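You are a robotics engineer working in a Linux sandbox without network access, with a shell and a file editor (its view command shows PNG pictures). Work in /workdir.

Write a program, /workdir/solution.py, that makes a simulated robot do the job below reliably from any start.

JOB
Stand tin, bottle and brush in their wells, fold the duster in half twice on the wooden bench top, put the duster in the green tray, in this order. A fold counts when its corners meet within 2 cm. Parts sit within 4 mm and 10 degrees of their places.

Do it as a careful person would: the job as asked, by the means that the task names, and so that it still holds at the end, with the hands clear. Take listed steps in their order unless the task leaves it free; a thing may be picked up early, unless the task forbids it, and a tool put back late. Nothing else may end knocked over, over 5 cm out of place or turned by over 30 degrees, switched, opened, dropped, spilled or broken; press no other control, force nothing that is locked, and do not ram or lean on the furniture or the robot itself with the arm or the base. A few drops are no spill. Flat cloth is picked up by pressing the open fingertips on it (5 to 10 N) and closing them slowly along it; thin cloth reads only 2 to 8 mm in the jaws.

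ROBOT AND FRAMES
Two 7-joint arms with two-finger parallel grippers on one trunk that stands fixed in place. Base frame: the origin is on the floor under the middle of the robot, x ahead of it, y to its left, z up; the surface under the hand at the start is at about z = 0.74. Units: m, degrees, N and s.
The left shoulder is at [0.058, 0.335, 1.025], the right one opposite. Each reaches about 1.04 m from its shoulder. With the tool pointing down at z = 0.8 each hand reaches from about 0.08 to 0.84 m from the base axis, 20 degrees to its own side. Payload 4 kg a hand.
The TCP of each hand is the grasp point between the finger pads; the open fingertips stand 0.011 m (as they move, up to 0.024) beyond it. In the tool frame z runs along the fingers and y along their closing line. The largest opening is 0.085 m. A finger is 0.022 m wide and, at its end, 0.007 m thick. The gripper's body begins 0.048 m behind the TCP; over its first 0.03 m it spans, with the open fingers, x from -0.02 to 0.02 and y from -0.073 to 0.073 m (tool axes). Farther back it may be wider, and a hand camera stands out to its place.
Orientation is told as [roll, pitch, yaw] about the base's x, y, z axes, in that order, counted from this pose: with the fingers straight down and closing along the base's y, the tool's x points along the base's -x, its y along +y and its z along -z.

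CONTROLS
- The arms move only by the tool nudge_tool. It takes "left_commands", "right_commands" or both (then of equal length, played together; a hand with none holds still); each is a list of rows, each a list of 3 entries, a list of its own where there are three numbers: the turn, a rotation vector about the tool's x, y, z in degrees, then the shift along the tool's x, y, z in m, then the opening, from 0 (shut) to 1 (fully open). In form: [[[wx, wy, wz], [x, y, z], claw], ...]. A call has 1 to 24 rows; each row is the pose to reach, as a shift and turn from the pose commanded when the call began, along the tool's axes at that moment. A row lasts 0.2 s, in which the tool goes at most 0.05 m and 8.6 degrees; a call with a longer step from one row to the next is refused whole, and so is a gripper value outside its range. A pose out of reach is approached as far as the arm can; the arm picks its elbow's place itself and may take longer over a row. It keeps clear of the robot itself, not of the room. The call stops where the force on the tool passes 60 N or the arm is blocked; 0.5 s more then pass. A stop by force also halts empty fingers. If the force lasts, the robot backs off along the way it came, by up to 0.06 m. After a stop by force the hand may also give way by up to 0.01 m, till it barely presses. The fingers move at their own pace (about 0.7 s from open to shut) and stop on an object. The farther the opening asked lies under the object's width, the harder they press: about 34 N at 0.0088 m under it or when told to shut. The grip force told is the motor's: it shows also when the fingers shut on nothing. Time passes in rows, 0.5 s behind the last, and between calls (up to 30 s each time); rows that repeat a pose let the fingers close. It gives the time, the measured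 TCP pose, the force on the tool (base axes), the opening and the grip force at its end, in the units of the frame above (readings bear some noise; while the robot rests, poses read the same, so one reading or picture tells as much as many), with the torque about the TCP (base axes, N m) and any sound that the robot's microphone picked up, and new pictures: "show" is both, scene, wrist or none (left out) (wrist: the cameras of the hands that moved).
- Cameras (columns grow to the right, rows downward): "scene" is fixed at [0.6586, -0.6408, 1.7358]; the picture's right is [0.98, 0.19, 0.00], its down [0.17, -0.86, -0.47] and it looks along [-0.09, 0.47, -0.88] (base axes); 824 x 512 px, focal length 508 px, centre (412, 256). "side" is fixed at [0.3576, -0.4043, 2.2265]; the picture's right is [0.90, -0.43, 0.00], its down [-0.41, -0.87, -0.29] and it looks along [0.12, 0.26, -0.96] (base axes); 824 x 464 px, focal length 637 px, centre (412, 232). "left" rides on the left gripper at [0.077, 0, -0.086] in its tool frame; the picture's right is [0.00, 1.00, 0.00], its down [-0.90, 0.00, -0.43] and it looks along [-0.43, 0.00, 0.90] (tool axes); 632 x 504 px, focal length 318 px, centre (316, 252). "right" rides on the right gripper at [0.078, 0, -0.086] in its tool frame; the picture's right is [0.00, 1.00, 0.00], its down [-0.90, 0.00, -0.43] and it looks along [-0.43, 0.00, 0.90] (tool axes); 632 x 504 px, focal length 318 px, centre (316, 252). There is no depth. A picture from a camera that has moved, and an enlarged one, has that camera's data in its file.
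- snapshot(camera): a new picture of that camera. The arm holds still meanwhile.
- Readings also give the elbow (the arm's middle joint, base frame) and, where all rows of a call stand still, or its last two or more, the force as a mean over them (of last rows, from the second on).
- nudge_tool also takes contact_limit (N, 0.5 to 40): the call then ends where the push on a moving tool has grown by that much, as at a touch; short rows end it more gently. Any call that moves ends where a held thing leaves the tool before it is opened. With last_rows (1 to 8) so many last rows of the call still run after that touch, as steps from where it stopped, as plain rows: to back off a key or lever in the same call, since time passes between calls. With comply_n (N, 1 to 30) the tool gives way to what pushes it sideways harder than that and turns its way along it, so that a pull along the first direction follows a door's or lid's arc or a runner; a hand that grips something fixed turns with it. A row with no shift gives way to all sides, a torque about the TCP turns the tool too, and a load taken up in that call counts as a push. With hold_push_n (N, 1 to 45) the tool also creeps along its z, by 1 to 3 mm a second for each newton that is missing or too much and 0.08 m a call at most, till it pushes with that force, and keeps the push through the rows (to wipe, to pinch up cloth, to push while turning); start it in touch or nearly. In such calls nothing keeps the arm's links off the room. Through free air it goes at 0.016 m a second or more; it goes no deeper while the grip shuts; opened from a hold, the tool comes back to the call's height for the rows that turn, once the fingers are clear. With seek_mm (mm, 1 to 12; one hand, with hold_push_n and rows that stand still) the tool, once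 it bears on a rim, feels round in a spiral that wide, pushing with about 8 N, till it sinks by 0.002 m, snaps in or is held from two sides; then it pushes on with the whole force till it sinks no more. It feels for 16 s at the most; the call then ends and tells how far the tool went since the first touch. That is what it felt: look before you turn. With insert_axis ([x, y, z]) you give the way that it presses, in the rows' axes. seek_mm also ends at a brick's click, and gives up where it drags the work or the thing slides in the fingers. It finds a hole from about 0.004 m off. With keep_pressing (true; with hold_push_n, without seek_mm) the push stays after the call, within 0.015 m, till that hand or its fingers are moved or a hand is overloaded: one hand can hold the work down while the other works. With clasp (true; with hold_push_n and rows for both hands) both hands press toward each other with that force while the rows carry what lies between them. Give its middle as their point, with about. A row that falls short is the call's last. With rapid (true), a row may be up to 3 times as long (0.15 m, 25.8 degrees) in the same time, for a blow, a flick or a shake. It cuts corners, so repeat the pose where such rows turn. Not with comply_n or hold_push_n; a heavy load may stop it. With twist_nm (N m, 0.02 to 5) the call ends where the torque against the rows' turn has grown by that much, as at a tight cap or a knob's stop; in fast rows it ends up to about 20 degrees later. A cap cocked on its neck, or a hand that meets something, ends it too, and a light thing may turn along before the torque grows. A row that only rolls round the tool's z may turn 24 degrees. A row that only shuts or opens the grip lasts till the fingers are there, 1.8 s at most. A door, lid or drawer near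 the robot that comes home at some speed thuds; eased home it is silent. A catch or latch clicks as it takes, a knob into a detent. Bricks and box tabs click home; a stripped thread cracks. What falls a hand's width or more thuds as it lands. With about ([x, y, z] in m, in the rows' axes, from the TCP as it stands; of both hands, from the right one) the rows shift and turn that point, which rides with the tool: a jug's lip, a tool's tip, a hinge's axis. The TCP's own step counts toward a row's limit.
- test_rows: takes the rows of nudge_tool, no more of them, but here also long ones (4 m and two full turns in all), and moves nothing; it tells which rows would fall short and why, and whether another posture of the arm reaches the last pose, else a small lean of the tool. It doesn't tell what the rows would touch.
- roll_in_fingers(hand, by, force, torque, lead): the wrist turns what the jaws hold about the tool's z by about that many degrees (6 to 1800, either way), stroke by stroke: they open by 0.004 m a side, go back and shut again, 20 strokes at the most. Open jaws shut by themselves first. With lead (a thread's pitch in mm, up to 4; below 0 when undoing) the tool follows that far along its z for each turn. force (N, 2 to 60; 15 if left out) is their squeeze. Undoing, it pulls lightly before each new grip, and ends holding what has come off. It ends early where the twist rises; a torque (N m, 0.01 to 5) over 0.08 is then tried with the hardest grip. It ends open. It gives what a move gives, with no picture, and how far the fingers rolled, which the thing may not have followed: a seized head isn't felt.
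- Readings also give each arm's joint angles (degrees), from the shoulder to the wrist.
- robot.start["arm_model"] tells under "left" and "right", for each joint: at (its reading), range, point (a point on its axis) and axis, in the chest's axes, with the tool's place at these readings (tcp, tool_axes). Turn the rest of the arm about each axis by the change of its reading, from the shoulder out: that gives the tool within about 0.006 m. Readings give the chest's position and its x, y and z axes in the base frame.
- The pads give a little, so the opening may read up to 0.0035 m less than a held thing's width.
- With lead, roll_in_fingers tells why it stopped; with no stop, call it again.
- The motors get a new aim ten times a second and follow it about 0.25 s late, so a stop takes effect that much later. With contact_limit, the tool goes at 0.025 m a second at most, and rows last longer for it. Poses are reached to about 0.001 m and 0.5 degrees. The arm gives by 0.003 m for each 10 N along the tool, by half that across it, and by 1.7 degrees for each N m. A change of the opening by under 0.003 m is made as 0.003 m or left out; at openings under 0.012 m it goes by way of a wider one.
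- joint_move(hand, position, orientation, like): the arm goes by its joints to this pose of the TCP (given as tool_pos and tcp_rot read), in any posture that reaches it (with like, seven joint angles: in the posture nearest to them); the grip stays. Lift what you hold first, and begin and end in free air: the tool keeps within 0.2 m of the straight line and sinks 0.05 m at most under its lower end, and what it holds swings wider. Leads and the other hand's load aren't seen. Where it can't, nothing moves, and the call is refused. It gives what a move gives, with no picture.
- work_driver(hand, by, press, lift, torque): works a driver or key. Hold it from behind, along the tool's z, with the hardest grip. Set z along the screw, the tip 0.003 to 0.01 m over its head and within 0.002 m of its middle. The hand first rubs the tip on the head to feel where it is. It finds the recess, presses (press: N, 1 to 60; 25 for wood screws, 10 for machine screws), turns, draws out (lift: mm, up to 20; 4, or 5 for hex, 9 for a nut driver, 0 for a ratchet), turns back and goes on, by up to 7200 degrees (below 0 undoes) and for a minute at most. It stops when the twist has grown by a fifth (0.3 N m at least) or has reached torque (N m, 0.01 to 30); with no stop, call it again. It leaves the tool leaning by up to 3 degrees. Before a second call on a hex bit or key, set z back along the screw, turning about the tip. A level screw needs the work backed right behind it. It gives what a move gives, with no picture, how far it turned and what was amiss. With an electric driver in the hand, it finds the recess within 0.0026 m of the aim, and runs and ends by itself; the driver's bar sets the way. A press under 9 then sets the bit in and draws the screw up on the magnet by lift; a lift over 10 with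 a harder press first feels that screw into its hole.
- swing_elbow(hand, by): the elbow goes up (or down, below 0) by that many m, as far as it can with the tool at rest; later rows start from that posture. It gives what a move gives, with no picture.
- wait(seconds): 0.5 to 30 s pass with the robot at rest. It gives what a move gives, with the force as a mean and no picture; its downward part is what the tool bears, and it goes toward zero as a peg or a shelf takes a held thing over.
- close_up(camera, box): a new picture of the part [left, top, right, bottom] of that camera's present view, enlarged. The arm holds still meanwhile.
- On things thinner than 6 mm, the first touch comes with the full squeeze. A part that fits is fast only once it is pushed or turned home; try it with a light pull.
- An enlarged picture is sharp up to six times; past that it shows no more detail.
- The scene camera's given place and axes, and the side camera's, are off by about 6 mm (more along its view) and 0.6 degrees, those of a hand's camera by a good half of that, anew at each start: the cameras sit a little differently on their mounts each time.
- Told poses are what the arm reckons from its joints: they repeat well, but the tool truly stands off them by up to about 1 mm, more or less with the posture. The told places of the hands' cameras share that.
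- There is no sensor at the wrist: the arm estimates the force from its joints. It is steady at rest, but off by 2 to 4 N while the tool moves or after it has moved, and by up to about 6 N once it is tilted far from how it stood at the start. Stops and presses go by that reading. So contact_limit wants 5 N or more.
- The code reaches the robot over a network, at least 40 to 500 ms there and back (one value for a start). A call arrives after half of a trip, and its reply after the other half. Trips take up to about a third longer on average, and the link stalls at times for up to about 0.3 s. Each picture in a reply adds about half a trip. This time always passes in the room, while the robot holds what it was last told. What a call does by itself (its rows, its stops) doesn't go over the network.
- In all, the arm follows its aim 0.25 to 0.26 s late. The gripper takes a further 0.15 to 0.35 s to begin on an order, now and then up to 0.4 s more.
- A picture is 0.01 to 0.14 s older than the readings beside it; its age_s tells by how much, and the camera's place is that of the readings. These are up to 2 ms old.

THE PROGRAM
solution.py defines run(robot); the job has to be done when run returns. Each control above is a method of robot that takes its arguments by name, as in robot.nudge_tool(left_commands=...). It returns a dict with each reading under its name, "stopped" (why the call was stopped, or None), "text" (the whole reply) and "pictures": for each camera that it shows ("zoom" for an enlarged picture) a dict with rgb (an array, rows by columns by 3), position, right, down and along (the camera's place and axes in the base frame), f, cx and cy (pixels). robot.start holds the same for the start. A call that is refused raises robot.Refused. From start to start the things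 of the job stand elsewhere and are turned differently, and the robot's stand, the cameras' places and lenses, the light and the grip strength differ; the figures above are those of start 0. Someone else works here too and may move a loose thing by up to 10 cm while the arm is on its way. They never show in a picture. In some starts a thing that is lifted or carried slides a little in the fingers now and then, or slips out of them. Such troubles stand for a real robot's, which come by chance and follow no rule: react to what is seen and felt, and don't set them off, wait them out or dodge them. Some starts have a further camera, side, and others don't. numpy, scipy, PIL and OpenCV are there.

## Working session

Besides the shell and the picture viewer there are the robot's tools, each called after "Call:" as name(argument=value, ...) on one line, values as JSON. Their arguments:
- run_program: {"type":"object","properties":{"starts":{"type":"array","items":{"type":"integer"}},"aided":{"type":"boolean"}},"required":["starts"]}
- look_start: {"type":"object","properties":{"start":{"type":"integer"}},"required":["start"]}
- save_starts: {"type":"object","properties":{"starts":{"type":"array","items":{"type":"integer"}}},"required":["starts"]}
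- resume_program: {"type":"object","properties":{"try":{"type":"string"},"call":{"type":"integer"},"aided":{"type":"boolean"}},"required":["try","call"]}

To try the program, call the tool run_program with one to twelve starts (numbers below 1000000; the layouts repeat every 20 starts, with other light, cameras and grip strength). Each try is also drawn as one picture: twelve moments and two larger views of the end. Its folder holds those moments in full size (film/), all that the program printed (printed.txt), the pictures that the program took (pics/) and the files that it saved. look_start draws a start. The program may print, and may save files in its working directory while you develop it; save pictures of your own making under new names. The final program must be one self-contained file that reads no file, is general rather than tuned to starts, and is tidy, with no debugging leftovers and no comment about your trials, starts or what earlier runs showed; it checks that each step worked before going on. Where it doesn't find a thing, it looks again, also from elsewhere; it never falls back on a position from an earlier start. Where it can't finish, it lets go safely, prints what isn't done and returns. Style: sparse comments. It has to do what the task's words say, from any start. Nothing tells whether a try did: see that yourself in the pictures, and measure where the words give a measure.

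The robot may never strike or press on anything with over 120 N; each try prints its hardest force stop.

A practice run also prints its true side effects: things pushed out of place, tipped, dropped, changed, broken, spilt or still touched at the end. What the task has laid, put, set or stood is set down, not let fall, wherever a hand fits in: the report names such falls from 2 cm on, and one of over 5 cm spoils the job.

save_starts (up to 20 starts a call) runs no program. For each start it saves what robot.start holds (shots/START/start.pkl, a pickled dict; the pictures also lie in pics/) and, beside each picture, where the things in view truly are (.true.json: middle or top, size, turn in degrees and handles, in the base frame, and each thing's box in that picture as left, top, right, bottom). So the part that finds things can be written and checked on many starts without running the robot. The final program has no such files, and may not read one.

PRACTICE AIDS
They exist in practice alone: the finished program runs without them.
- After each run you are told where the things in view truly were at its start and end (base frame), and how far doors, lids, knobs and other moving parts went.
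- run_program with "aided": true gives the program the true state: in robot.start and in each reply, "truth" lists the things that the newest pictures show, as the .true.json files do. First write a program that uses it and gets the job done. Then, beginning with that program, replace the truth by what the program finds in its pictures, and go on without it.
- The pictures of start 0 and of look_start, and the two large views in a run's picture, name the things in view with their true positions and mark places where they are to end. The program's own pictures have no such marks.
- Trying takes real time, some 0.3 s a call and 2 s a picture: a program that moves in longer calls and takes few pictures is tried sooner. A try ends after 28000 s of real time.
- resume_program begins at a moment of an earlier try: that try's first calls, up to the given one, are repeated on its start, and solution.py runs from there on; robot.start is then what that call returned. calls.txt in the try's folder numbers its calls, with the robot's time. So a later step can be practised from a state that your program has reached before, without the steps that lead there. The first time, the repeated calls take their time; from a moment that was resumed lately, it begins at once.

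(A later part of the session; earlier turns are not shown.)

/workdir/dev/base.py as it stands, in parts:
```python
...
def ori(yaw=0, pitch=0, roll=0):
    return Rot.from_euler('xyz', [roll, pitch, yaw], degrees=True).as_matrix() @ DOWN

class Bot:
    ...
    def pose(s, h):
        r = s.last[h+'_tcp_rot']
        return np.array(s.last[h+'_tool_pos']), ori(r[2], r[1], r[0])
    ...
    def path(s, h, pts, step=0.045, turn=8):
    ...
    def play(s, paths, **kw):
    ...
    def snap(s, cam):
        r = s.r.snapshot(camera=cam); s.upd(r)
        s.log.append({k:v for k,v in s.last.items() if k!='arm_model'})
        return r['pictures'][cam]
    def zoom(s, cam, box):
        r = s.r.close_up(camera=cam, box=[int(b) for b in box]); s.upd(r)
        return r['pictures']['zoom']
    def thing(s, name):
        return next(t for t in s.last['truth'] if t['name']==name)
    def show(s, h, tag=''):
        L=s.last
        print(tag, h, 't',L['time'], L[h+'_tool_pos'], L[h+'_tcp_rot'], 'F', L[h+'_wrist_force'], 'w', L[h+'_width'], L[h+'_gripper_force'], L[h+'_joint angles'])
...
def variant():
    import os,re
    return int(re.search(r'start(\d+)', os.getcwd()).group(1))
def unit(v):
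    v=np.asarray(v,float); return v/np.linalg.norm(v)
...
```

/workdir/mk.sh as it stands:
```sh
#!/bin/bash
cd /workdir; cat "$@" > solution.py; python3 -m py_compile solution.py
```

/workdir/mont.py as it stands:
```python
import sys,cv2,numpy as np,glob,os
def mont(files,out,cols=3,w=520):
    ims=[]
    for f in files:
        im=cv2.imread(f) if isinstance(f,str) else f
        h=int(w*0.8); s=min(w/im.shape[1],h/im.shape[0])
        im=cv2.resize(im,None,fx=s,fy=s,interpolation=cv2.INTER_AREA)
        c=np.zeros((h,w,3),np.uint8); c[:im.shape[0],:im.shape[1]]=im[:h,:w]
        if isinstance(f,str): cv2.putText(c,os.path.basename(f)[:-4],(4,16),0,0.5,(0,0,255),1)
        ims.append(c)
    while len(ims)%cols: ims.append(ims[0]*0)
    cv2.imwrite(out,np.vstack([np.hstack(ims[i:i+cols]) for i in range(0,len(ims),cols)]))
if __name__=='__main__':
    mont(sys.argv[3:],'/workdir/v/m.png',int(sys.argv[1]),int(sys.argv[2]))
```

View /workdir/v/m.png

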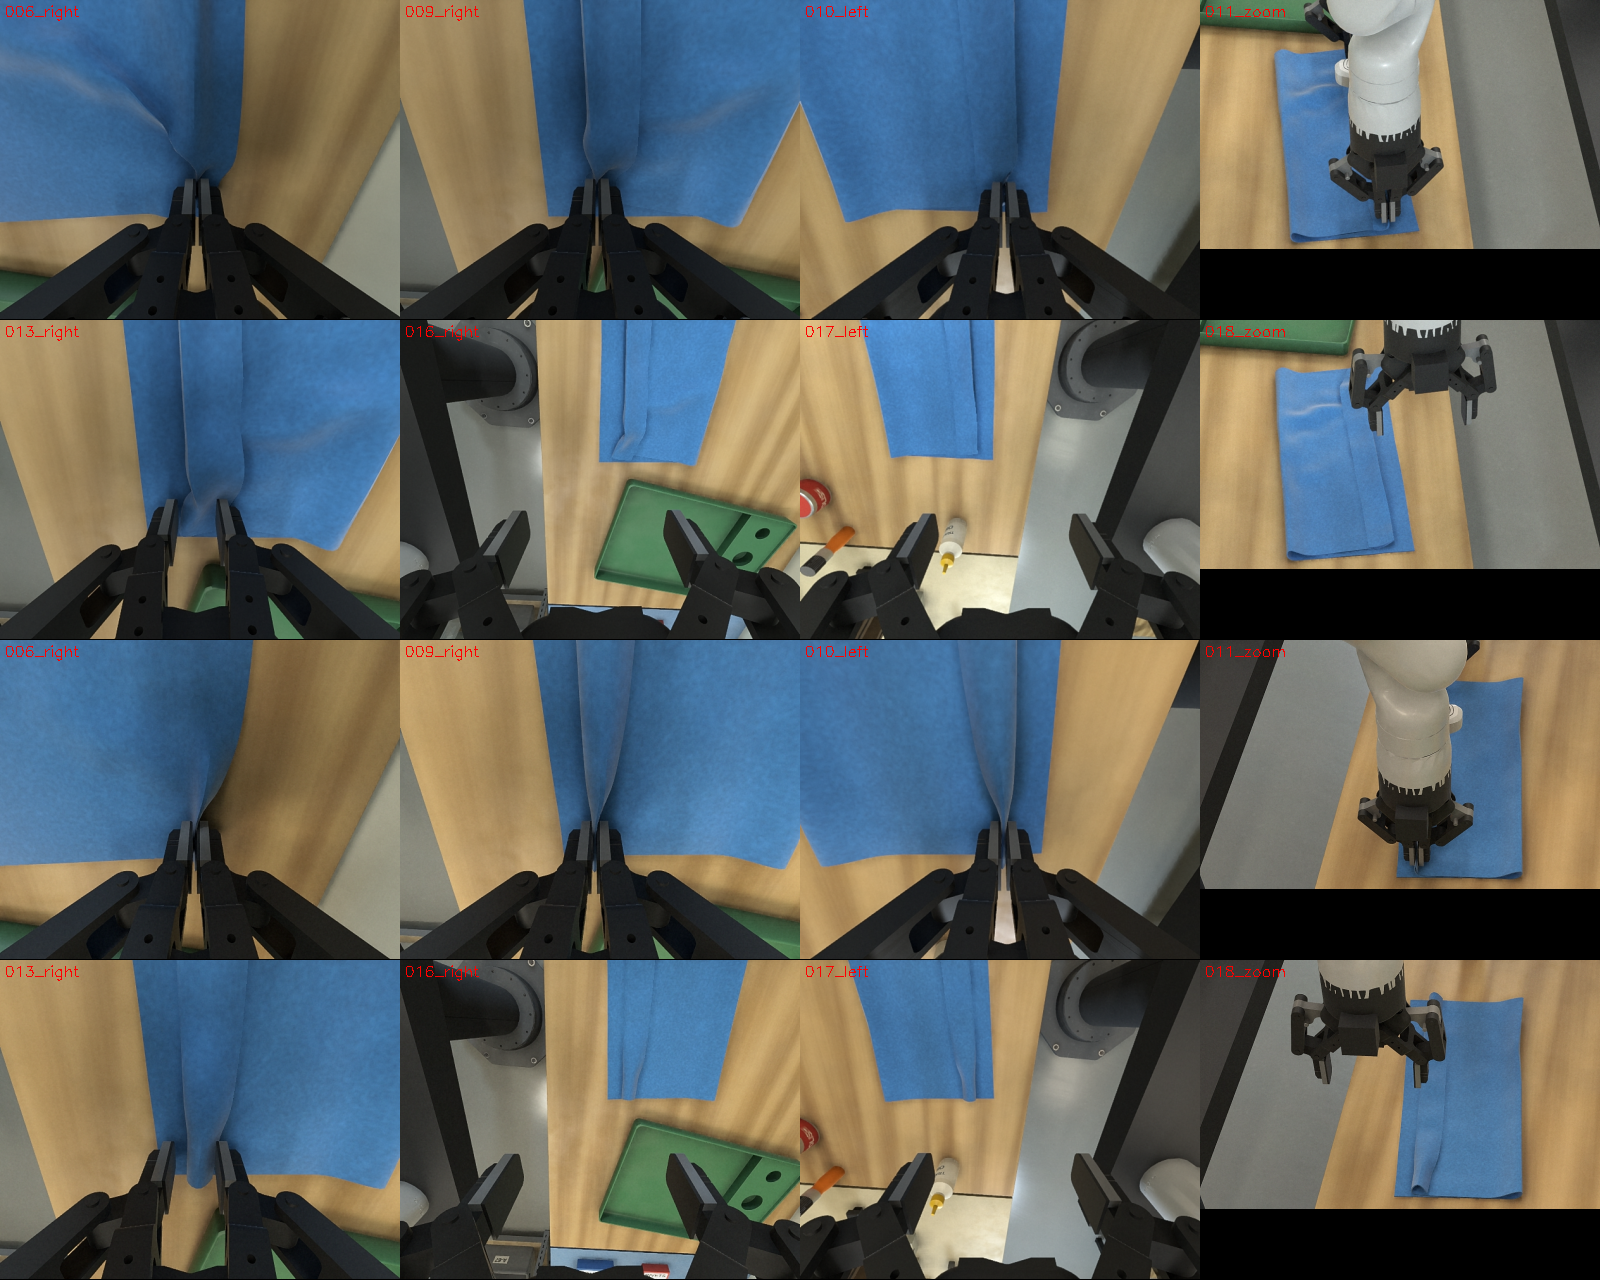

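```bash
cd /workdir; cat >> dev/base.py <<'E'
_log=open('log.txt','w')
def print(*a):
    _log.write(' '.join(str(x) for x in a)+'\n'); _log.flush()
Z=np.array([0,0,1.])
def dus(b,tag=''):
    t=b.thing('duster'); C=np.array(t['own_corners'])
    D=lambda i,j: round(1000*np.linalg.norm(C[i]-C[j]))
    print(tag,t['own_corners'],'top',t['top_z'],'open',t['lies_open'],'d03',D(0,3),'d12',D(1,2),'d01',D(0,1),'d23',D(2,3),'d02',D(0,2),'d13',D(1,3))
    return C
E
cat > dev/e4.py <<'E'
def run(robot):
    b = Bot(robot); k = variant()//20
    # phi, a, b, w, pitch0, pitch1
    V=[(0,0.020,0.015,0.030,0,0),(0,0.014,0.012,0.025,0,0),(90,0.004,0.036,0.03,0,0),(45,0.022,0.022,0.04,0,0),(90,0.008,0.022,0.032,0,0),(45,0.015,0.015,0.032,0,0)]
    phi,a,bb,w,t0,t1 = V[k%len(V)]
    C = np.array(b.thing('duster')['own_corners']); C[:,2]=0.74
    src={'left':C[3],'right':C[2]}; dst={'left':C[0],'right':C[1]}
    side=unit(C[3]-C[2]); d=unit(C[0]+C[1]-C[2]-C[3]); side=unit(side-d*(side@d))
    inn={'left':-side,'right':side}
    yaw=np.degrees(np.arctan2(-d[1],-d[0]))
    R={'left':ori(yaw+90-phi),'right':ori(yaw-90+phi)}
    H=('left','right')
    cd={h:d*np.cos(np.radians(phi))+inn[h]*np.sin(np.radians(phi)) for h in H}
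    P={h:src[h]+inn[h]*bb+d*a-cd[h]*w/2 for h in H}
    b.play({h:b.path(h,[(P[h]+Z*0.14,R[h],w/0.085),(P[h]+Z*0.03,)]) for h in H})
    b.play({h:b.path(h,[(P[h]+Z*0.025,None,None,4)]) for h in H}, hold_push_n=7)
    for h in H: b.show(h)
    def closing(h):
        p,r=b.pose(h); n=10
        return [(p+cd[h]*w/2*min(1,i/n),r,w/0.085*max(0,1-i/n)) for i in range(1,n+4)]
    b.play({h:closing(h) for h in H}, hold_push_n=7)
    for h in H: b.show(h)
    b.snap('right'); dus(b,'pinched')
    E={h:dst[h]+inn[h]*bb-d*a for h in H}
    ax=np.cross(Z,d)
    def arc(h,ts):
        p0=A[h]; pts=[]
        for t in ts:
            p=p0+(E[h]+Z*0.034-p0)*(1-np.cos(np.pi*t))/2+Z*0.085*np.sin(np.pi*t)
            pts.append((p,R[h],0))
        return pts
    A={h:b.pose(h)[0] for h in H}
    b.play({h:arc(h,np.linspace(0,1,25)[1:]) for h in H})
    for h in H: b.show(h)
    b.snap('right'); dus(b,'over')
    b.play({h:b.path(h,[(None,None,0.3)]) for h in H})
    b.snap('right'); dus(b,'opened')
    b.play({h:b.path(h,[(b.pose(h)[0]+Z*0.01+d*0.04,),(b.pose(h)[0]+Z*0.06,ori(yaw),1)],step=0.02) for h in H})
    b.snap('right'); b.snap('left'); dus(b,'end')
E
./mk.sh dev/base.py dev/e4.py
```

```text
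(no output)
```

Call:
run_program(starts=[12,32,52,72,92,112], aided=true)

```text
start 12: the program ran to its end; ended at 20 s after 11 calls; force stops 0; side effects: none; picture: runs/005_start12/film.png
truly, at the start (base frame, m): green tray middle [0.578, -0.259, 0.752], turned -11.0 degrees; polish tin middle [0.668, 0.288, 0.758], turned -98.0 degrees; oil bottle middle [0.441, 0.335, 0.789], turned 40.0 degrees; track brush middle [0.632, 0.363, 0.783], turned 88.0 degrees; duster middle [0.549, 0.067, 0.742], its own corners [[0.375, 0.207, 0.741], [0.407, -0.104, 0.741], [0.724, -0.07, 0.742], [0.689, 0.227, 0.741]], 98% lying open; wooden bench top top [0.562, -0.025, 0.74], turned 90.0 degrees; green tray top [0.539, -0.251, 0.744], turned -11.0 degrees; guide block middle [0.545, 0.455, 0.751], turned -90.0 degrees; guide block middle [0.615, 0.455, 0.751], turned -90.0 degrees; sash stile middle [0.615, 0.53, 0.8], turned -180.0 degrees; sash roller middle [0.52, 0.54, 0.758], turned -90.0 degrees; sash stile middle [0.615, 0.615, 0.8], turned -180.0 degrees; dust seal middle [0.44, 0.625, 0.752], turned -90.0 degrees; sash roller middle [0.52, 0.625, 0.758], turned -90.0 degrees
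truly, at the end (base frame, m): green tray middle [0.578, -0.259, 0.752], turned -11.0 degrees; polish tin middle [0.668, 0.288, 0.758], turned -98.0 degrees; oil bottle middle [0.441, 0.335, 0.789], turned 40.0 degrees; track brush middle [0.632, 0.363, 0.783], turned 88.0 degrees; duster middle [0.551, 0.066, 0.742], its own corners [[0.375, 0.207, 0.741], [0.413, -0.109, 0.741], [0.726, -0.069, 0.741], [0.689, 0.229, 0.741]], 99% lying open; wooden bench top top [0.562, -0.025, 0.74], turned 90.0 degrees; green tray top [0.539, -0.251, 0.744], turned -11.0 degrees; guide block middle [0.545, 0.455, 0.751], turned -90.0 degrees; guide block middle [0.615, 0.455, 0.751], turned -90.0 degrees; sash stile middle [0.615, 0.53, 0.8], turned -180.0 degrees; roller carton middle [0.425, -0.51, 0.75], turned 0.0 degrees

start 32: the program ran to its end; ended at 20 s after 11 calls; force stops 0; side effects: none; picture: runs/005_start32/film.png
truly, at the start (base frame, m): green tray middle [0.578, -0.258, 0.752], turned -11.0 degrees; polish tin middle [0.668, 0.288, 0.758], turned -98.0 degrees; oil bottle middle [0.441, 0.335, 0.789], turned 40.0 degrees; track brush middle [0.632, 0.363, 0.783], turned 88.0 degrees; duster middle [0.549, 0.067, 0.742], its own corners [[0.375, 0.207, 0.741], [0.407, -0.104, 0.741], [0.724, -0.069, 0.742], [0.689, 0.227, 0.741]], 98% lying open; wooden bench top top [0.562, -0.025, 0.74], turned 90.0 degrees; green tray top [0.539, -0.251, 0.744], turned -11.0 degrees; guide block middle [0.545, 0.455, 0.751], turned -90.0 degrees; guide block middle [0.615, 0.455, 0.751], turned -90.0 degrees; sash stile middle [0.615, 0.53, 0.8], turned -180.0 degrees; rivet carton middle [0.56, -0.51, 0.748], turned 0.0 degrees; roller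 carton middle [0.425, -0.51, 0.75], turned 0.0 degrees; sash roller middle [0.52, 0.54, 0.758], turned -90.0 degrees
truly, at the end (base frame, m): green tray middle [0.578, -0.258, 0.752], turned -11.0 degrees; polish tin middle [0.668, 0.288, 0.758], turned -98.0 degrees; oil bottle middle [0.441, 0.335, 0.789], turned 40.0 degrees; track brush middle [0.632, 0.363, 0.783], turned 88.0 degrees; duster middle [0.551, 0.067, 0.742], its own corners [[0.377, 0.209, 0.741], [0.411, -0.107, 0.741], [0.726, -0.07, 0.742], [0.691, 0.23, 0.741]], 99% lying open; wooden bench top top [0.562, -0.025, 0.74], turned 90.0 degrees; green tray top [0.539, -0.251, 0.744], turned -11.0 degrees; guide block middle [0.545, 0.455, 0.751], turned -90.0 degrees; guide block middle [0.615, 0.455, 0.751], turned -90.0 degrees; sash roller middle [0.52, 0.54, 0.758], turned -90.0 degrees; sash stile middle [0.615, 0.53, 0.8], turned -180.0 degrees; roller carton middle [0.425, -0.51, 0.75], turned 0.0 degrees; dust seal middle [0.44, 0.625, 0.752], turned -90.0 degrees; rivet carton middle [0.56, -0.51, 0.748], turned 0.0 degrees

start 52: the program ran to its end; ended at 20 s after 11 calls; force stops 0; side effects: none; picture: runs/005_start52/film.png
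truly, at the start (base frame, m): green tray middle [0.578, -0.258, 0.752], turned -11.0 degrees; polish tin middle [0.668, 0.288, 0.758], turned -98.0 degrees; oil bottle middle [0.441, 0.335, 0.789], turned 40.0 degrees; track brush middle [0.632, 0.363, 0.783], turned 88.0 degrees; duster middle [0.549, 0.067, 0.742], its own corners [[0.375, 0.207, 0.741], [0.407, -0.104, 0.741], [0.724, -0.069, 0.742], [0.689, 0.227, 0.741]], 98% lying open; wooden bench top top [0.562, -0.025, 0.74], turned 90.0 degrees; green tray top [0.539, -0.251, 0.744], turned -11.0 degrees; guide block middle [0.545, 0.455, 0.751], turned -90.0 degrees; guide block middle [0.615, 0.455, 0.751], turned -90.0 degrees; sash stile middle [0.615, 0.53, 0.8], turned -180.0 degrees; sash roller middle [0.52, 0.54, 0.758], turned -90.0 degrees; sash stile middle [0.615, 0.615, 0.8], turned -180.0 degrees
truly, at the end (base frame, m): green tray middle [0.578, -0.258, 0.752], turned -11.0 degrees; polish tin middle [0.668, 0.288, 0.758], turned -98.0 degrees; oil bottle middle [0.441, 0.335, 0.789], turned 40.0 degrees; track brush middle [0.632, 0.363, 0.783], turned 88.0 degrees; duster middle [0.46, 0.073, 0.745], its own corners [[0.347, 0.206, 0.741], [0.424, -0.103, 0.741], [0.602, 0.039, 0.742], [0.346, 0.181, 0.75]], 50% lying open; wooden bench top top [0.562, -0.025, 0.74], turned 90.0 degrees; green tray top [0.539, -0.251, 0.744], turned -11.0 degrees; guide block middle [0.545, 0.455, 0.751], turned -90.0 degrees; guide block middle [0.615, 0.455, 0.751], turned -90.0 degrees; sash roller middle [0.52, 0.54, 0.758], turned -90.0 degrees; sash stile middle [0.615, 0.53, 0.8], turned -180.0 degrees; roller carton middle [0.425, -0.51, 0.75], turned 0.0 degrees

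start 72: the program ran to its end; ended at 20 s after 11 calls; force stops 0; side effects: none; picture: runs/005_start72/film.png
truly, at the start (base frame, m): green tray middle [0.578, -0.259, 0.752], turned -11.0 degrees; polish tin middle [0.668, 0.288, 0.758], turned -98.0 degrees; oil bottle middle [0.441, 0.335, 0.789], turned 40.0 degrees; track brush middle [0.632, 0.363, 0.783], turned 88.0 degrees; duster middle [0.549, 0.067, 0.742], its own corners [[0.375, 0.207, 0.741], [0.407, -0.104, 0.741], [0.724, -0.07, 0.742], [0.689, 0.227, 0.741]], 98% lying open; wooden bench top top [0.562, -0.025, 0.74], turned 90.0 degrees; green tray top [0.539, -0.251, 0.744], turned -11.0 degrees; guide block middle [0.545, 0.455, 0.751], turned -90.0 degrees; guide block middle [0.615, 0.455, 0.751], turned -90.0 degrees; sash stile middle [0.615, 0.53, 0.8], turned -180.0 degrees; sash roller middle [0.52, 0.54, 0.758], turned -90.0 degrees
truly, at the end (base frame, m): green tray middle [0.578, -0.259, 0.752], turned -11.0 degrees; polish tin middle [0.668, 0.288, 0.758], turned -98.0 degrees; oil bottle middle [0.441, 0.335, 0.789], turned 40.0 degrees; track brush middle [0.632, 0.363, 0.783], turned 88.0 degrees; duster middle [0.481, 0.045, 0.745], its own corners [[0.384, 0.21, 0.741], [0.412, -0.108, 0.741], [0.385, -0.087, 0.775], [0.636, 0.073, 0.741]], 56% lying open; wooden bench top top [0.562, -0.025, 0.74], turned 90.0 degrees; green tray top [0.539, -0.251, 0.744], turned -11.0 degrees; guide block middle [0.545, 0.455, 0.751], turned -90.0 degrees; guide block middle [0.615, 0.455, 0.751], turned -90.0 degrees; sash roller middle [0.52, 0.54, 0.758], turned -90.0 degrees; sash stile middle [0.615, 0.53, 0.8], turned -180.0 degrees; roller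 carton middle [0.425, -0.51, 0.75], turned 0.0 degrees

start 92: the program ran to its end; ended at 20 s after 11 calls; force stops 0; side effects: none; picture: runs/005_start92/film.png
truly, at the start (base frame, m): green tray middle [0.578, -0.258, 0.752], turned -11.0 degrees; polish tin middle [0.668, 0.288, 0.758], turned -98.0 degrees; oil bottle middle [0.441, 0.335, 0.789], turned 40.0 degrees; track brush middle [0.632, 0.363, 0.783], turned 88.0 degrees; duster middle [0.549, 0.067, 0.742], its own corners [[0.375, 0.207, 0.741], [0.407, -0.104, 0.741], [0.724, -0.069, 0.742], [0.689, 0.227, 0.741]], 98% lying open; wooden bench top top [0.562, -0.025, 0.74], turned 90.0 degrees; green tray top [0.539, -0.251, 0.744], turned -11.0 degrees; guide block middle [0.545, 0.455, 0.751], turned -90.0 degrees; guide block middle [0.615, 0.455, 0.751], turned -90.0 degrees; rivet carton middle [0.56, -0.51, 0.748], turned 0.0 degrees; roller carton middle [0.425, -0.51, 0.75], turned 0.0 degrees; sash stile middle [0.615, 0.53, 0.8], turned -180.0 degrees; sash roller middle [0.52, 0.54, 0.758], turned -90.0 degrees
truly, at the end (base frame, m): green tray middle [0.578, -0.258, 0.752], turned -11.0 degrees; polish tin middle [0.668, 0.288, 0.758], turned -98.0 degrees; oil bottle middle [0.441, 0.335, 0.789], turned 40.0 degrees; track brush middle [0.632, 0.363, 0.783], turned 88.0 degrees; duster middle [0.55, 0.066, 0.742], its own corners [[0.376, 0.207, 0.741], [0.41, -0.108, 0.741], [0.724, -0.068, 0.742], [0.688, 0.227, 0.741]], 98% lying open; wooden bench top top [0.562, -0.025, 0.74], turned 90.0 degrees; green tray top [0.539, -0.251, 0.744], turned -11.0 degrees; guide block middle [0.545, 0.455, 0.751], turned -90.0 degrees; guide block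 middle [0.615, 0.455, 0.751], turned -90.0 degrees; sash roller middle [0.52, 0.54, 0.758], turned -90.0 degrees; sash stile middle [0.615, 0.53, 0.8], turned -180.0 degrees; roller carton middle [0.425, -0.51, 0.75], turned 0.0 degrees

start 112: the program ran to its end; ended at 23 s after 11 calls; force stops 0; side effects: none; picture: runs/005_start112/film.png
truly, at the start (base frame, m): green tray middle [0.578, -0.259, 0.752], turned -11.0 degrees; polish tin middle [0.668, 0.288, 0.758], turned -98.0 degrees; oil bottle middle [0.441, 0.335, 0.789], turned 40.0 degrees; track brush middle [0.632, 0.363, 0.783], turned 88.0 degrees; duster middle [0.549, 0.067, 0.742], its own corners [[0.375, 0.207, 0.741], [0.407, -0.104, 0.741], [0.724, -0.07, 0.742], [0.689, 0.227, 0.741]], 98% lying open; wooden bench top top [0.562, -0.025, 0.74], turned 90.0 degrees; green tray top [0.539, -0.251, 0.744], turned -11.0 degrees; guide block middle [0.545, 0.455, 0.751], turned -90.0 degrees; guide block middle [0.615, 0.455, 0.751], turned -90.0 degrees; sash stile middle [0.615, 0.53, 0.8], turned -180.0 degrees; sash roller middle [0.52, 0.54, 0.758], turned -90.0 degrees; sash stile middle [0.615, 0.615, 0.8], turned -180.0 degrees
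truly, at the end (base frame, m): green tray middle [0.578, -0.259, 0.752], turned -11.0 degrees; polish tin middle [0.668, 0.288, 0.758], turned -98.0 degrees; oil bottle middle [0.441, 0.335, 0.789], turned 40.0 degrees; track brush middle [0.632, 0.363, 0.783], turned 88.0 degrees; duster middle [0.448, 0.061, 0.744], its own corners [[0.369, 0.212, 0.741], [0.407, -0.103, 0.741], [0.373, -0.085, 0.742], [0.351, 0.18, 0.766]], 53% lying open; wooden bench top top [0.562, -0.025, 0.74], turned 90.0 degrees; green tray top [0.539, -0.251, 0.744], turned -11.0 degrees; guide block middle [0.545, 0.455, 0.751], turned -90.0 degrees; guide block middle [0.615, 0.455, 0.751], turned -90.0 degrees; sash stile middle [0.615, 0.53, 0.8], turned -180.0 degrees; roller carton middle [0.425, -0.51, 0.75], turned 0.0 degrees
```

```bash
cd /workdir; for s in 12 32 52 72 92 112; do echo == $s; cat runs/005_start$s/log.txt | sed -n '3,5p;8,10p' | cut -c1-175; done;  python3 mont.py 5 320 $(for s in 12 32 52 72 92 112; do ls runs/005_start$s/pics/*.png | grep -v 000_ ; done)
```

```text
== 12
 left t 8.4 [0.6721, 0.2105, 0.7653] [-0.4, 0.3, 94.8] F [4.5, 0.4, 7.2] w 0.0 19.6 [-2.9, 62.7, -32.0, 64.0, 32.3, 61.1, 55.4]
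 right t 8.4 [0.7053, -0.0557, 0.7656] [0.4, 0.1, -85.1] F [1.1, 0.2, 7.5] w 0.0 10.8 [20.2, 71.5, -10.8, 35.0, 10.7, 73.7, 68.3]
pinched [[0.375, 0.207, 0.741], [0.413, -0.109, 0.741], [0.724, -0.068, 0.741], [0.689, 0.226, 0.741]] top 0.762 open 0.98 d03 315 d12 314 d01 318 d23 296 d02 444 d13 434
over [[0.375, 0.207, 0.741], [0.413, -0.109, 0.741], [0.726, -0.069, 0.741], [0.689, 0.229, 0.741]] top 0.755 open 0.99 d03 315 d12 316 d01 318 d23 300 d02 447 d13 436
opened [[0.375, 0.207, 0.741], [0.413, -0.109, 0.741], [0.726, -0.069, 0.741], [0.689, 0.229, 0.741]] top 0.755 open 0.99 d03 315 d12 316 d01 318 d23 300 d02 447 d13 436
end [[0.375, 0.207, 0.741], [0.413, -0.109, 0.741], [0.726, -0.069, 0.741], [0.689, 0.229, 0.741]] top 0.755 open 0.99 d03 315 d12 316 d01 318 d23 300 d02 447 d13 436
== 32
 left t 8.6 [0.6784, 0.2137, 0.7655] [-0.3, 0.3, 95.0] F [0.1, -0.4, 6.8] w 0.0 17.0 [1.2, 61.2, -21.3, 62.3, 21.4, 59.7, 62.1]
 right t 8.6 [0.7122, -0.0576, 0.7653] [0.3, 0.0, -85.2] F [1.9, -0.2, 6.6] w 0.0 9.1 [17.3, 74.2, -24.1, 31.3, 23.9, 76.9, 64.9]
pinched [[0.377, 0.209, 0.741], [0.411, -0.107, 0.741], [0.725, -0.069, 0.741], [0.69, 0.227, 0.741]] top 0.762 open 0.98 d03 314 d12 316 d01 318 d23 298 d02 445 d13 435
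over [[0.377, 0.209, 0.741], [0.411, -0.107, 0.741], [0.726, -0.07, 0.742], [0.691, 0.23, 0.741]] top 0.755 open 0.99 d03 315 d12 317 d01 318 d23 302 d02 447 d13 438
opened [[0.377, 0.209, 0.741], [0.411, -0.107, 0.741], [0.726, -0.07, 0.742], [0.691, 0.23, 0.741]] top 0.755 open 0.99 d03 315 d12 317 d01 318 d23 302 d02 447 d13 438
end [[0.377, 0.209, 0.741], [0.411, -0.107, 0.741], [0.726, -0.07, 0.742], [0.691, 0.23, 0.741]] top 0.755 open 0.99 d03 315 d12 317 d01 318 d23 302 d02 447 d13 438
== 52
 left t 8.7 [0.6907, 0.1932, 0.7651] [0.0, -0.5, 5.1] F [-1.5, 4.1, 7.3] w 0.0073 15.5 [-4.8, 69.4, -46.9, 56.8, 47.1, 69.6, 139.0]
 right t 8.7 [0.7188, -0.0331, 0.7649] [-0.1, -0.3, 4.8] F [0.8, -1.4, 7.4] w 0.0 20.2 [19.9, 79.4, -31.5, 19.9, 31.3, 83.4, 154.6]
pinched [[0.389, 0.214, 0.741], [0.416, -0.104, 0.741], [0.722, -0.037, 0.74], [0.685, 0.207, 0.741]] top 0.762 open 0.94 d03 296 d12 313 d01 319 d23 247 d02 417 d13 411
over [[0.358, 0.208, 0.741], [0.424, -0.103, 0.741], [0.613, 0.032, 0.742], [0.376, 0.18, 0.743]] top 0.766 open 0.5 d03 33 d12 232 d01 318 d23 279 d02 310 d13 287
opened [[0.358, 0.208, 0.741], [0.424, -0.103, 0.741], [0.613, 0.032, 0.742], [0.37, 0.184, 0.744]] top 0.765 open 0.5 d03 27 d12 232 d01 318 d23 287 d02 310 d13 292
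end [[0.347, 0.206, 0.741], [0.424, -0.103, 0.741], [0.602, 0.039, 0.742], [0.346, 0.181, 0.75]] top 0.766 open 0.5 d03 27 d12 228 d01 318 d23 293 d02 305 d13 295
== 72
 left t 9.2 [0.6717, 0.2038, 0.7653] [-0.6, -0.1, 49.8] F [2.1, 0.1, 6.4] w 0.0 2.3 [2.9, 60.1, -19.1, 64.2, 19.3, 58.0, 107.1]
 right t 9.2 [0.702, -0.0505, 0.7652] [0.2, -0.1, -40.2] F [1.9, -1.9, 6.4] w 0.0028 12.7 [18.8, 72.2, -18.3, 34.8, 18.1, 74.5, 110.2]
pinched [[0.381, 0.211, 0.741], [0.413, -0.107, 0.741], [0.712, -0.059, 0.747], [0.681, 0.215, 0.741]] top 0.763 open 0.92 d03 300 d12 303 d01 320 d23 276 d02 427 d13 419
over [[0.384, 0.21, 0.741], [0.412, -0.108, 0.741], [0.435, -0.089, 0.751], [0.643, 0.081, 0.741]] top 0.776 open 0.57 d03 289 d12 31 d01 319 d23 269 d02 303 d13 298
opened [[0.383, 0.21, 0.741], [0.412, -0.108, 0.741], [0.425, -0.096, 0.752], [0.643, 0.081, 0.741]] top 0.774 open 0.57 d03 290 d12 21 d01 319 d23 281 d02 309 d13 298
end [[0.384, 0.21, 0.741], [0.412, -0.108, 0.741], [0.385, -0.087, 0.775], [0.636, 0.073, 0.741]] top 0.775 open 0.56 d03 287 d12 48 d01 319 d23 300 d02 299 d13 288
== 92
 left t 8.2 [0.6846, 0.2058, 0.7653] [0.0, -0.3, 5.0] F [2.0, 1.5, 6.7] w 0.0 11.3 [-1.6, 64.3, -31.7, 59.7, 32.0, 63.5, 146.1]
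 right t 8.2 [0.7152, -0.0487, 0.7654] [-0.1, -0.2, 4.7] F [2.2, -2.1, 7.2] w 0.0 8.1 [16.5, 77.4, -37.0, 26.9, 36.6, 80.8, 152.2]
pinched [[0.376, 0.207, 0.741], [0.411, -0.108, 0.741], [0.724, -0.062, 0.741], [0.69, 0.22, 0.741]] top 0.757 open 0.98 d03 314 d12 316 d01 317 d23 284 d02 440 d13 431
over [[0.376, 0.207, 0.741], [0.41, -0.108, 0.741], [0.724, -0.068, 0.742], [0.688, 0.227, 0.741]] top 0.757 open 0.98 d03 313 d12 317 d01 317 d23 297 d02 444 d13 435
opened [[0.376, 0.207, 0.741], [0.41, -0.108, 0.741], [0.724, -0.068, 0.742], [0.688, 0.227, 0.741]] top 0.757 open 0.98 d03 313 d12 317 d01 317 d23 297 d02 444 d13 435
end [[0.376, 0.207, 0.741], [0.41, -0.108, 0.741], [0.724, -0.068, 0.742], [0.688, 0.227, 0.741]] top 0.757 open 0.98 d03 313 d12 317 d01 317 d23 297 d02 444 d13 435
== 112
 left t 9.0 [0.678, 0.2118, 0.7654] [-0.5, -0.3, 50.2] F [1.6, 2.3, 7.1] w 0.0015 32.6 [4.6, 60.0, -13.8, 62.8, 14.2, 58.2, 110.7]
 right t 9.0 [0.7111, -0.0587, 0.7644] [0.2, -0.3, -40.4] F [1.9, -3.5, 6.1] w 0.0013 32.6 [17.1, 73.8, -24.0, 32.3, 23.9, 76.2, 109.5]
pinched [[0.382, 0.215, 0.741], [0.407, -0.103, 0.741], [0.704, -0.052, 0.756], [0.683, 0.218, 0.741]] top 0.76 open 0.95 d03 301 d12 302 d01 319 d23 271 d02 419 d13 423
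over [[0.369, 0.212, 0.741], [0.407, -0.103, 0.741], [0.41, -0.081, 0.763], [0.381, 0.176, 0.743]] top 0.769 open 0.47 d03 38 d12 31 d01 317 d23 259 d02 297 d13 280
opened [[0.369, 0.212, 0.741], [0.407, -0.103, 0.741], [0.373, -0.085, 0.742], [0.351, 0.18, 0.766]] top 0.766 open 0.53 d03 44 d12 38 d01 317 d23 267 d02 297 d13 290
end [[0.369, 0.212, 0.741], [0.407, -0.103, 0.741], [0.373, -0.085, 0.742], [0.351, 0.18, 0.766]] top 0.766 open 0.53 d03 44 d12 38 d01 317 d23 267 d02 297 d13 290
```

View /workdir/v/m.png

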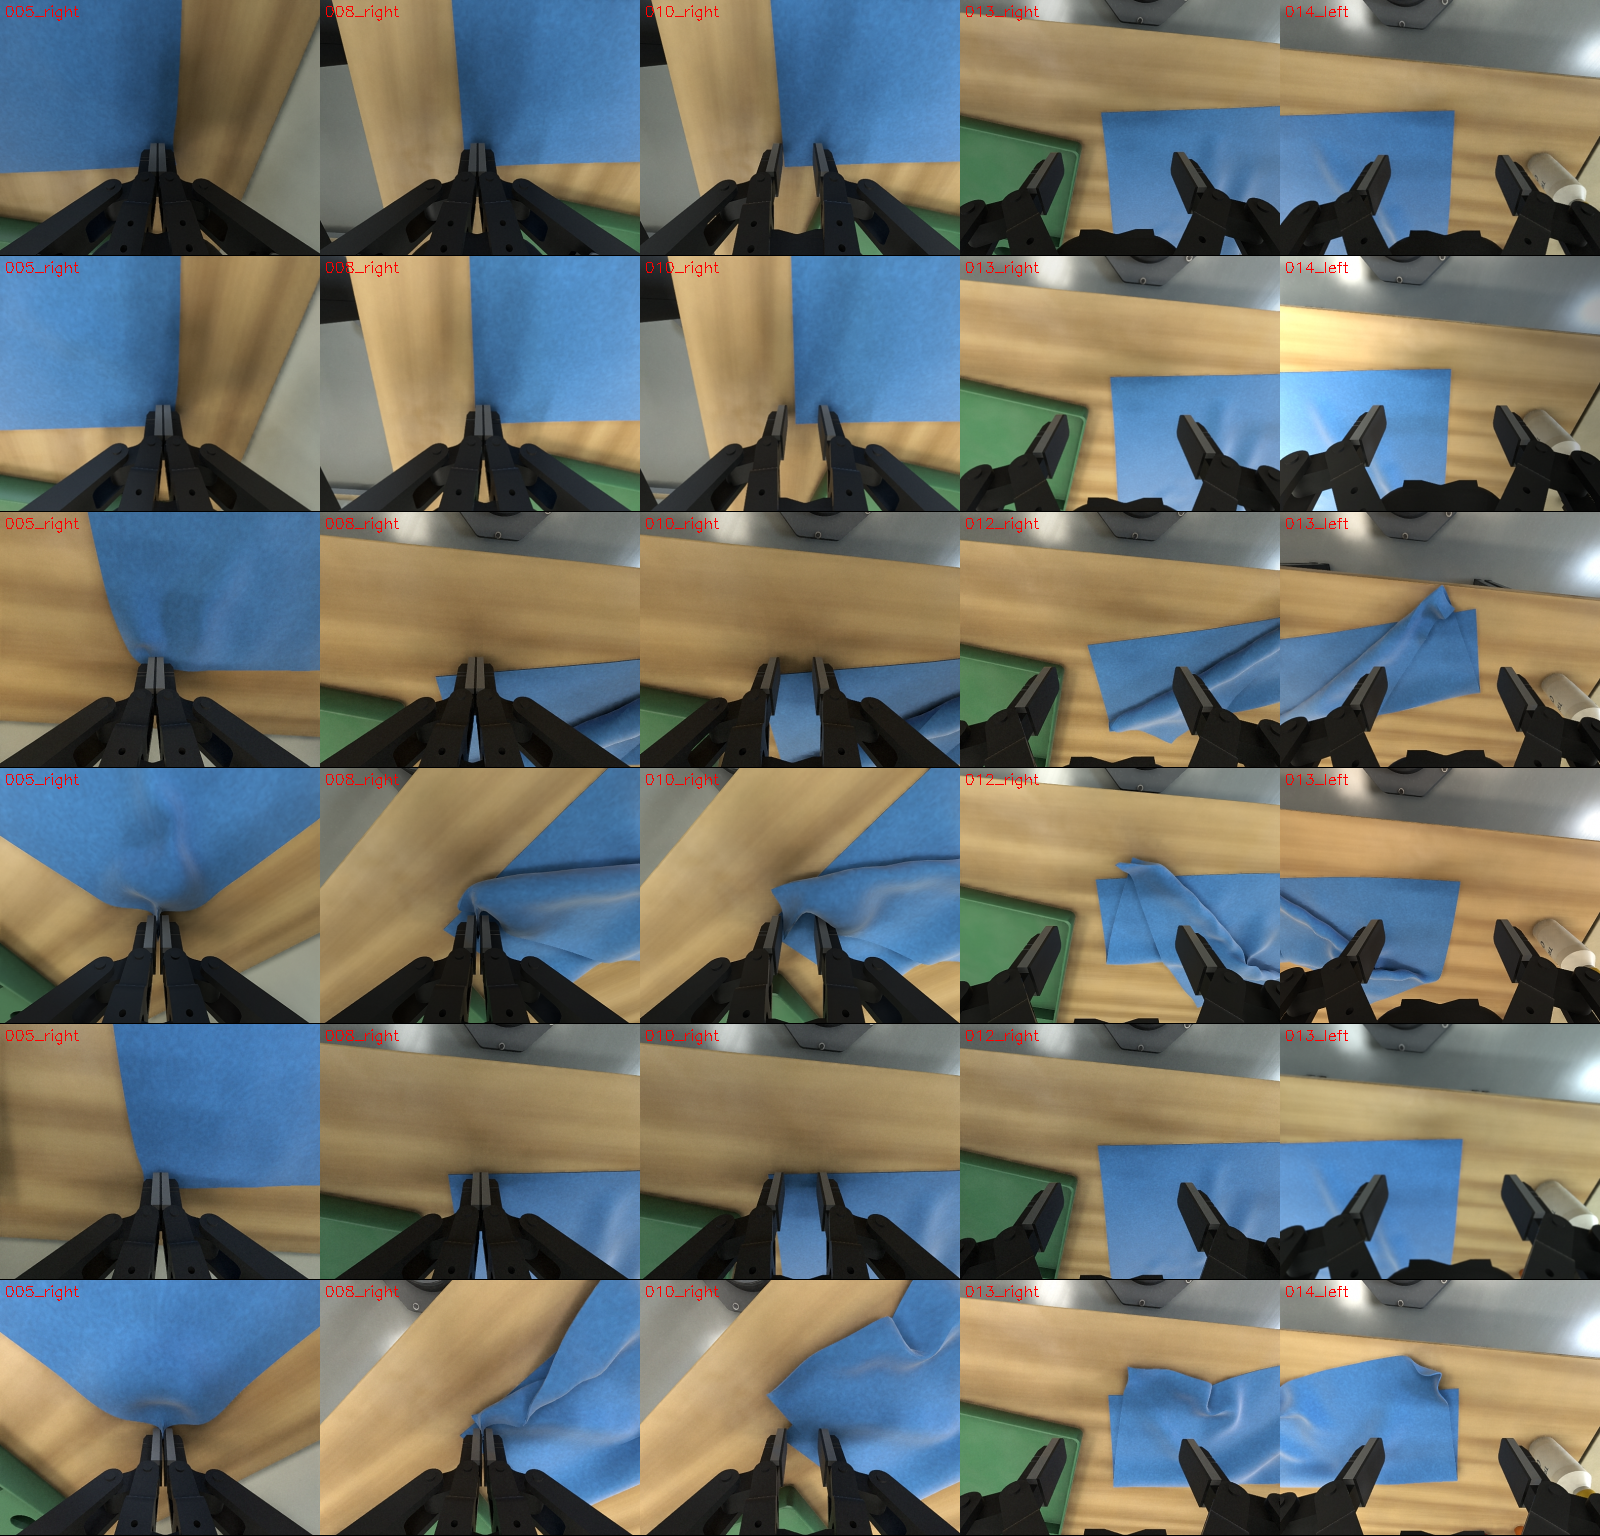

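```bash
cd /workdir; cat > dev/e5.py <<'E'
L=0.315
def run(robot):
    b = Bot(robot); k = variant()//20
    V=[(0.045,0.04),(0.036,0.045),(0.021,0.032),(0.055,0.04),(0.028,0.045),(0.015,0.03)]
    s,w = V[k%len(V)]
    C = np.array(b.thing('duster')['own_corners']); C[:,2]=0.74
    src={'left':C[3],'right':C[2]}; dst={'left':C[0],'right':C[1]}
    side=unit(C[0]-C[1]); d=np.cross(Z,side)
    inn={'left':-side,'right':side}
    yaw=np.degrees(np.arctan2(-d[1],-d[0]))
    sg={'left':1,'right':-1}
    H=('left','right')
    R={h:ori(yaw+sg[h]*45) for h in H}
    cd={h:unit(d+inn[h]) for h in H}
    P={h:src[h]+cd[h]*(s-w/2) for h in H}
    b.play({h:b.path(h,[(P[h]+Z*0.14,R[h],w/0.085),(P[h]+Z*0.03,)]) for h in H})
    b.play({h:b.path(h,[(P[h]+Z*0.025,None,None,4)]) for h in H}, hold_push_n=7)
    def closing(h):
        p,r=b.pose(h); n=10
        return [(p+cd[h]*w/2*min(1,i/n),r,w/0.085*max(0,1-i/n)) for i in range(1,n+4)]
    b.play({h:closing(h) for h in H}, hold_push_n=7)
    for h in H: b.show(h)
    dus(b,'pinched')
    b.zoom('right',[216,200,416,360]); b.zoom('left',[216,200,416,360])
    E={h:dst[h]+unit(inn[h]-d)*s for h in H}
    def arc(h,ts):
        p0=A[h]; pts=[]
        for t in ts:
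            u=(1-np.cos(np.pi*t))/2
            p=p0+(E[h]+Z*0.034-p0)*u+Z*0.085*np.sin(np.pi*t)
            pts.append((p,ori(yaw+sg[h]*(45+90*u)),0))
        return pts
    A={h:b.pose(h)[0] for h in H}
    b.play({h:arc(h,np.linspace(0,1,25)[1:]) for h in H})
    for h in H: b.show(h)
    b.snap('right'); dus(b,'over')
    b.play({h:b.path(h,[(None,None,0.5)]) for h in H})
    b.snap('right'); dus(b,'opened')
    b.play({h:b.path(h,[(b.pose(h)[0]+Z*0.04,),(dst[h]+inn[h]*0.02-d*0.08+Z*0.12,ori(yaw),1)],step=0.02) for h in H})
    b.snap('right'); b.snap('left'); dus(b,'end')
E
./mk.sh dev/base.py dev/e5.py
```

```text
(no output)
```

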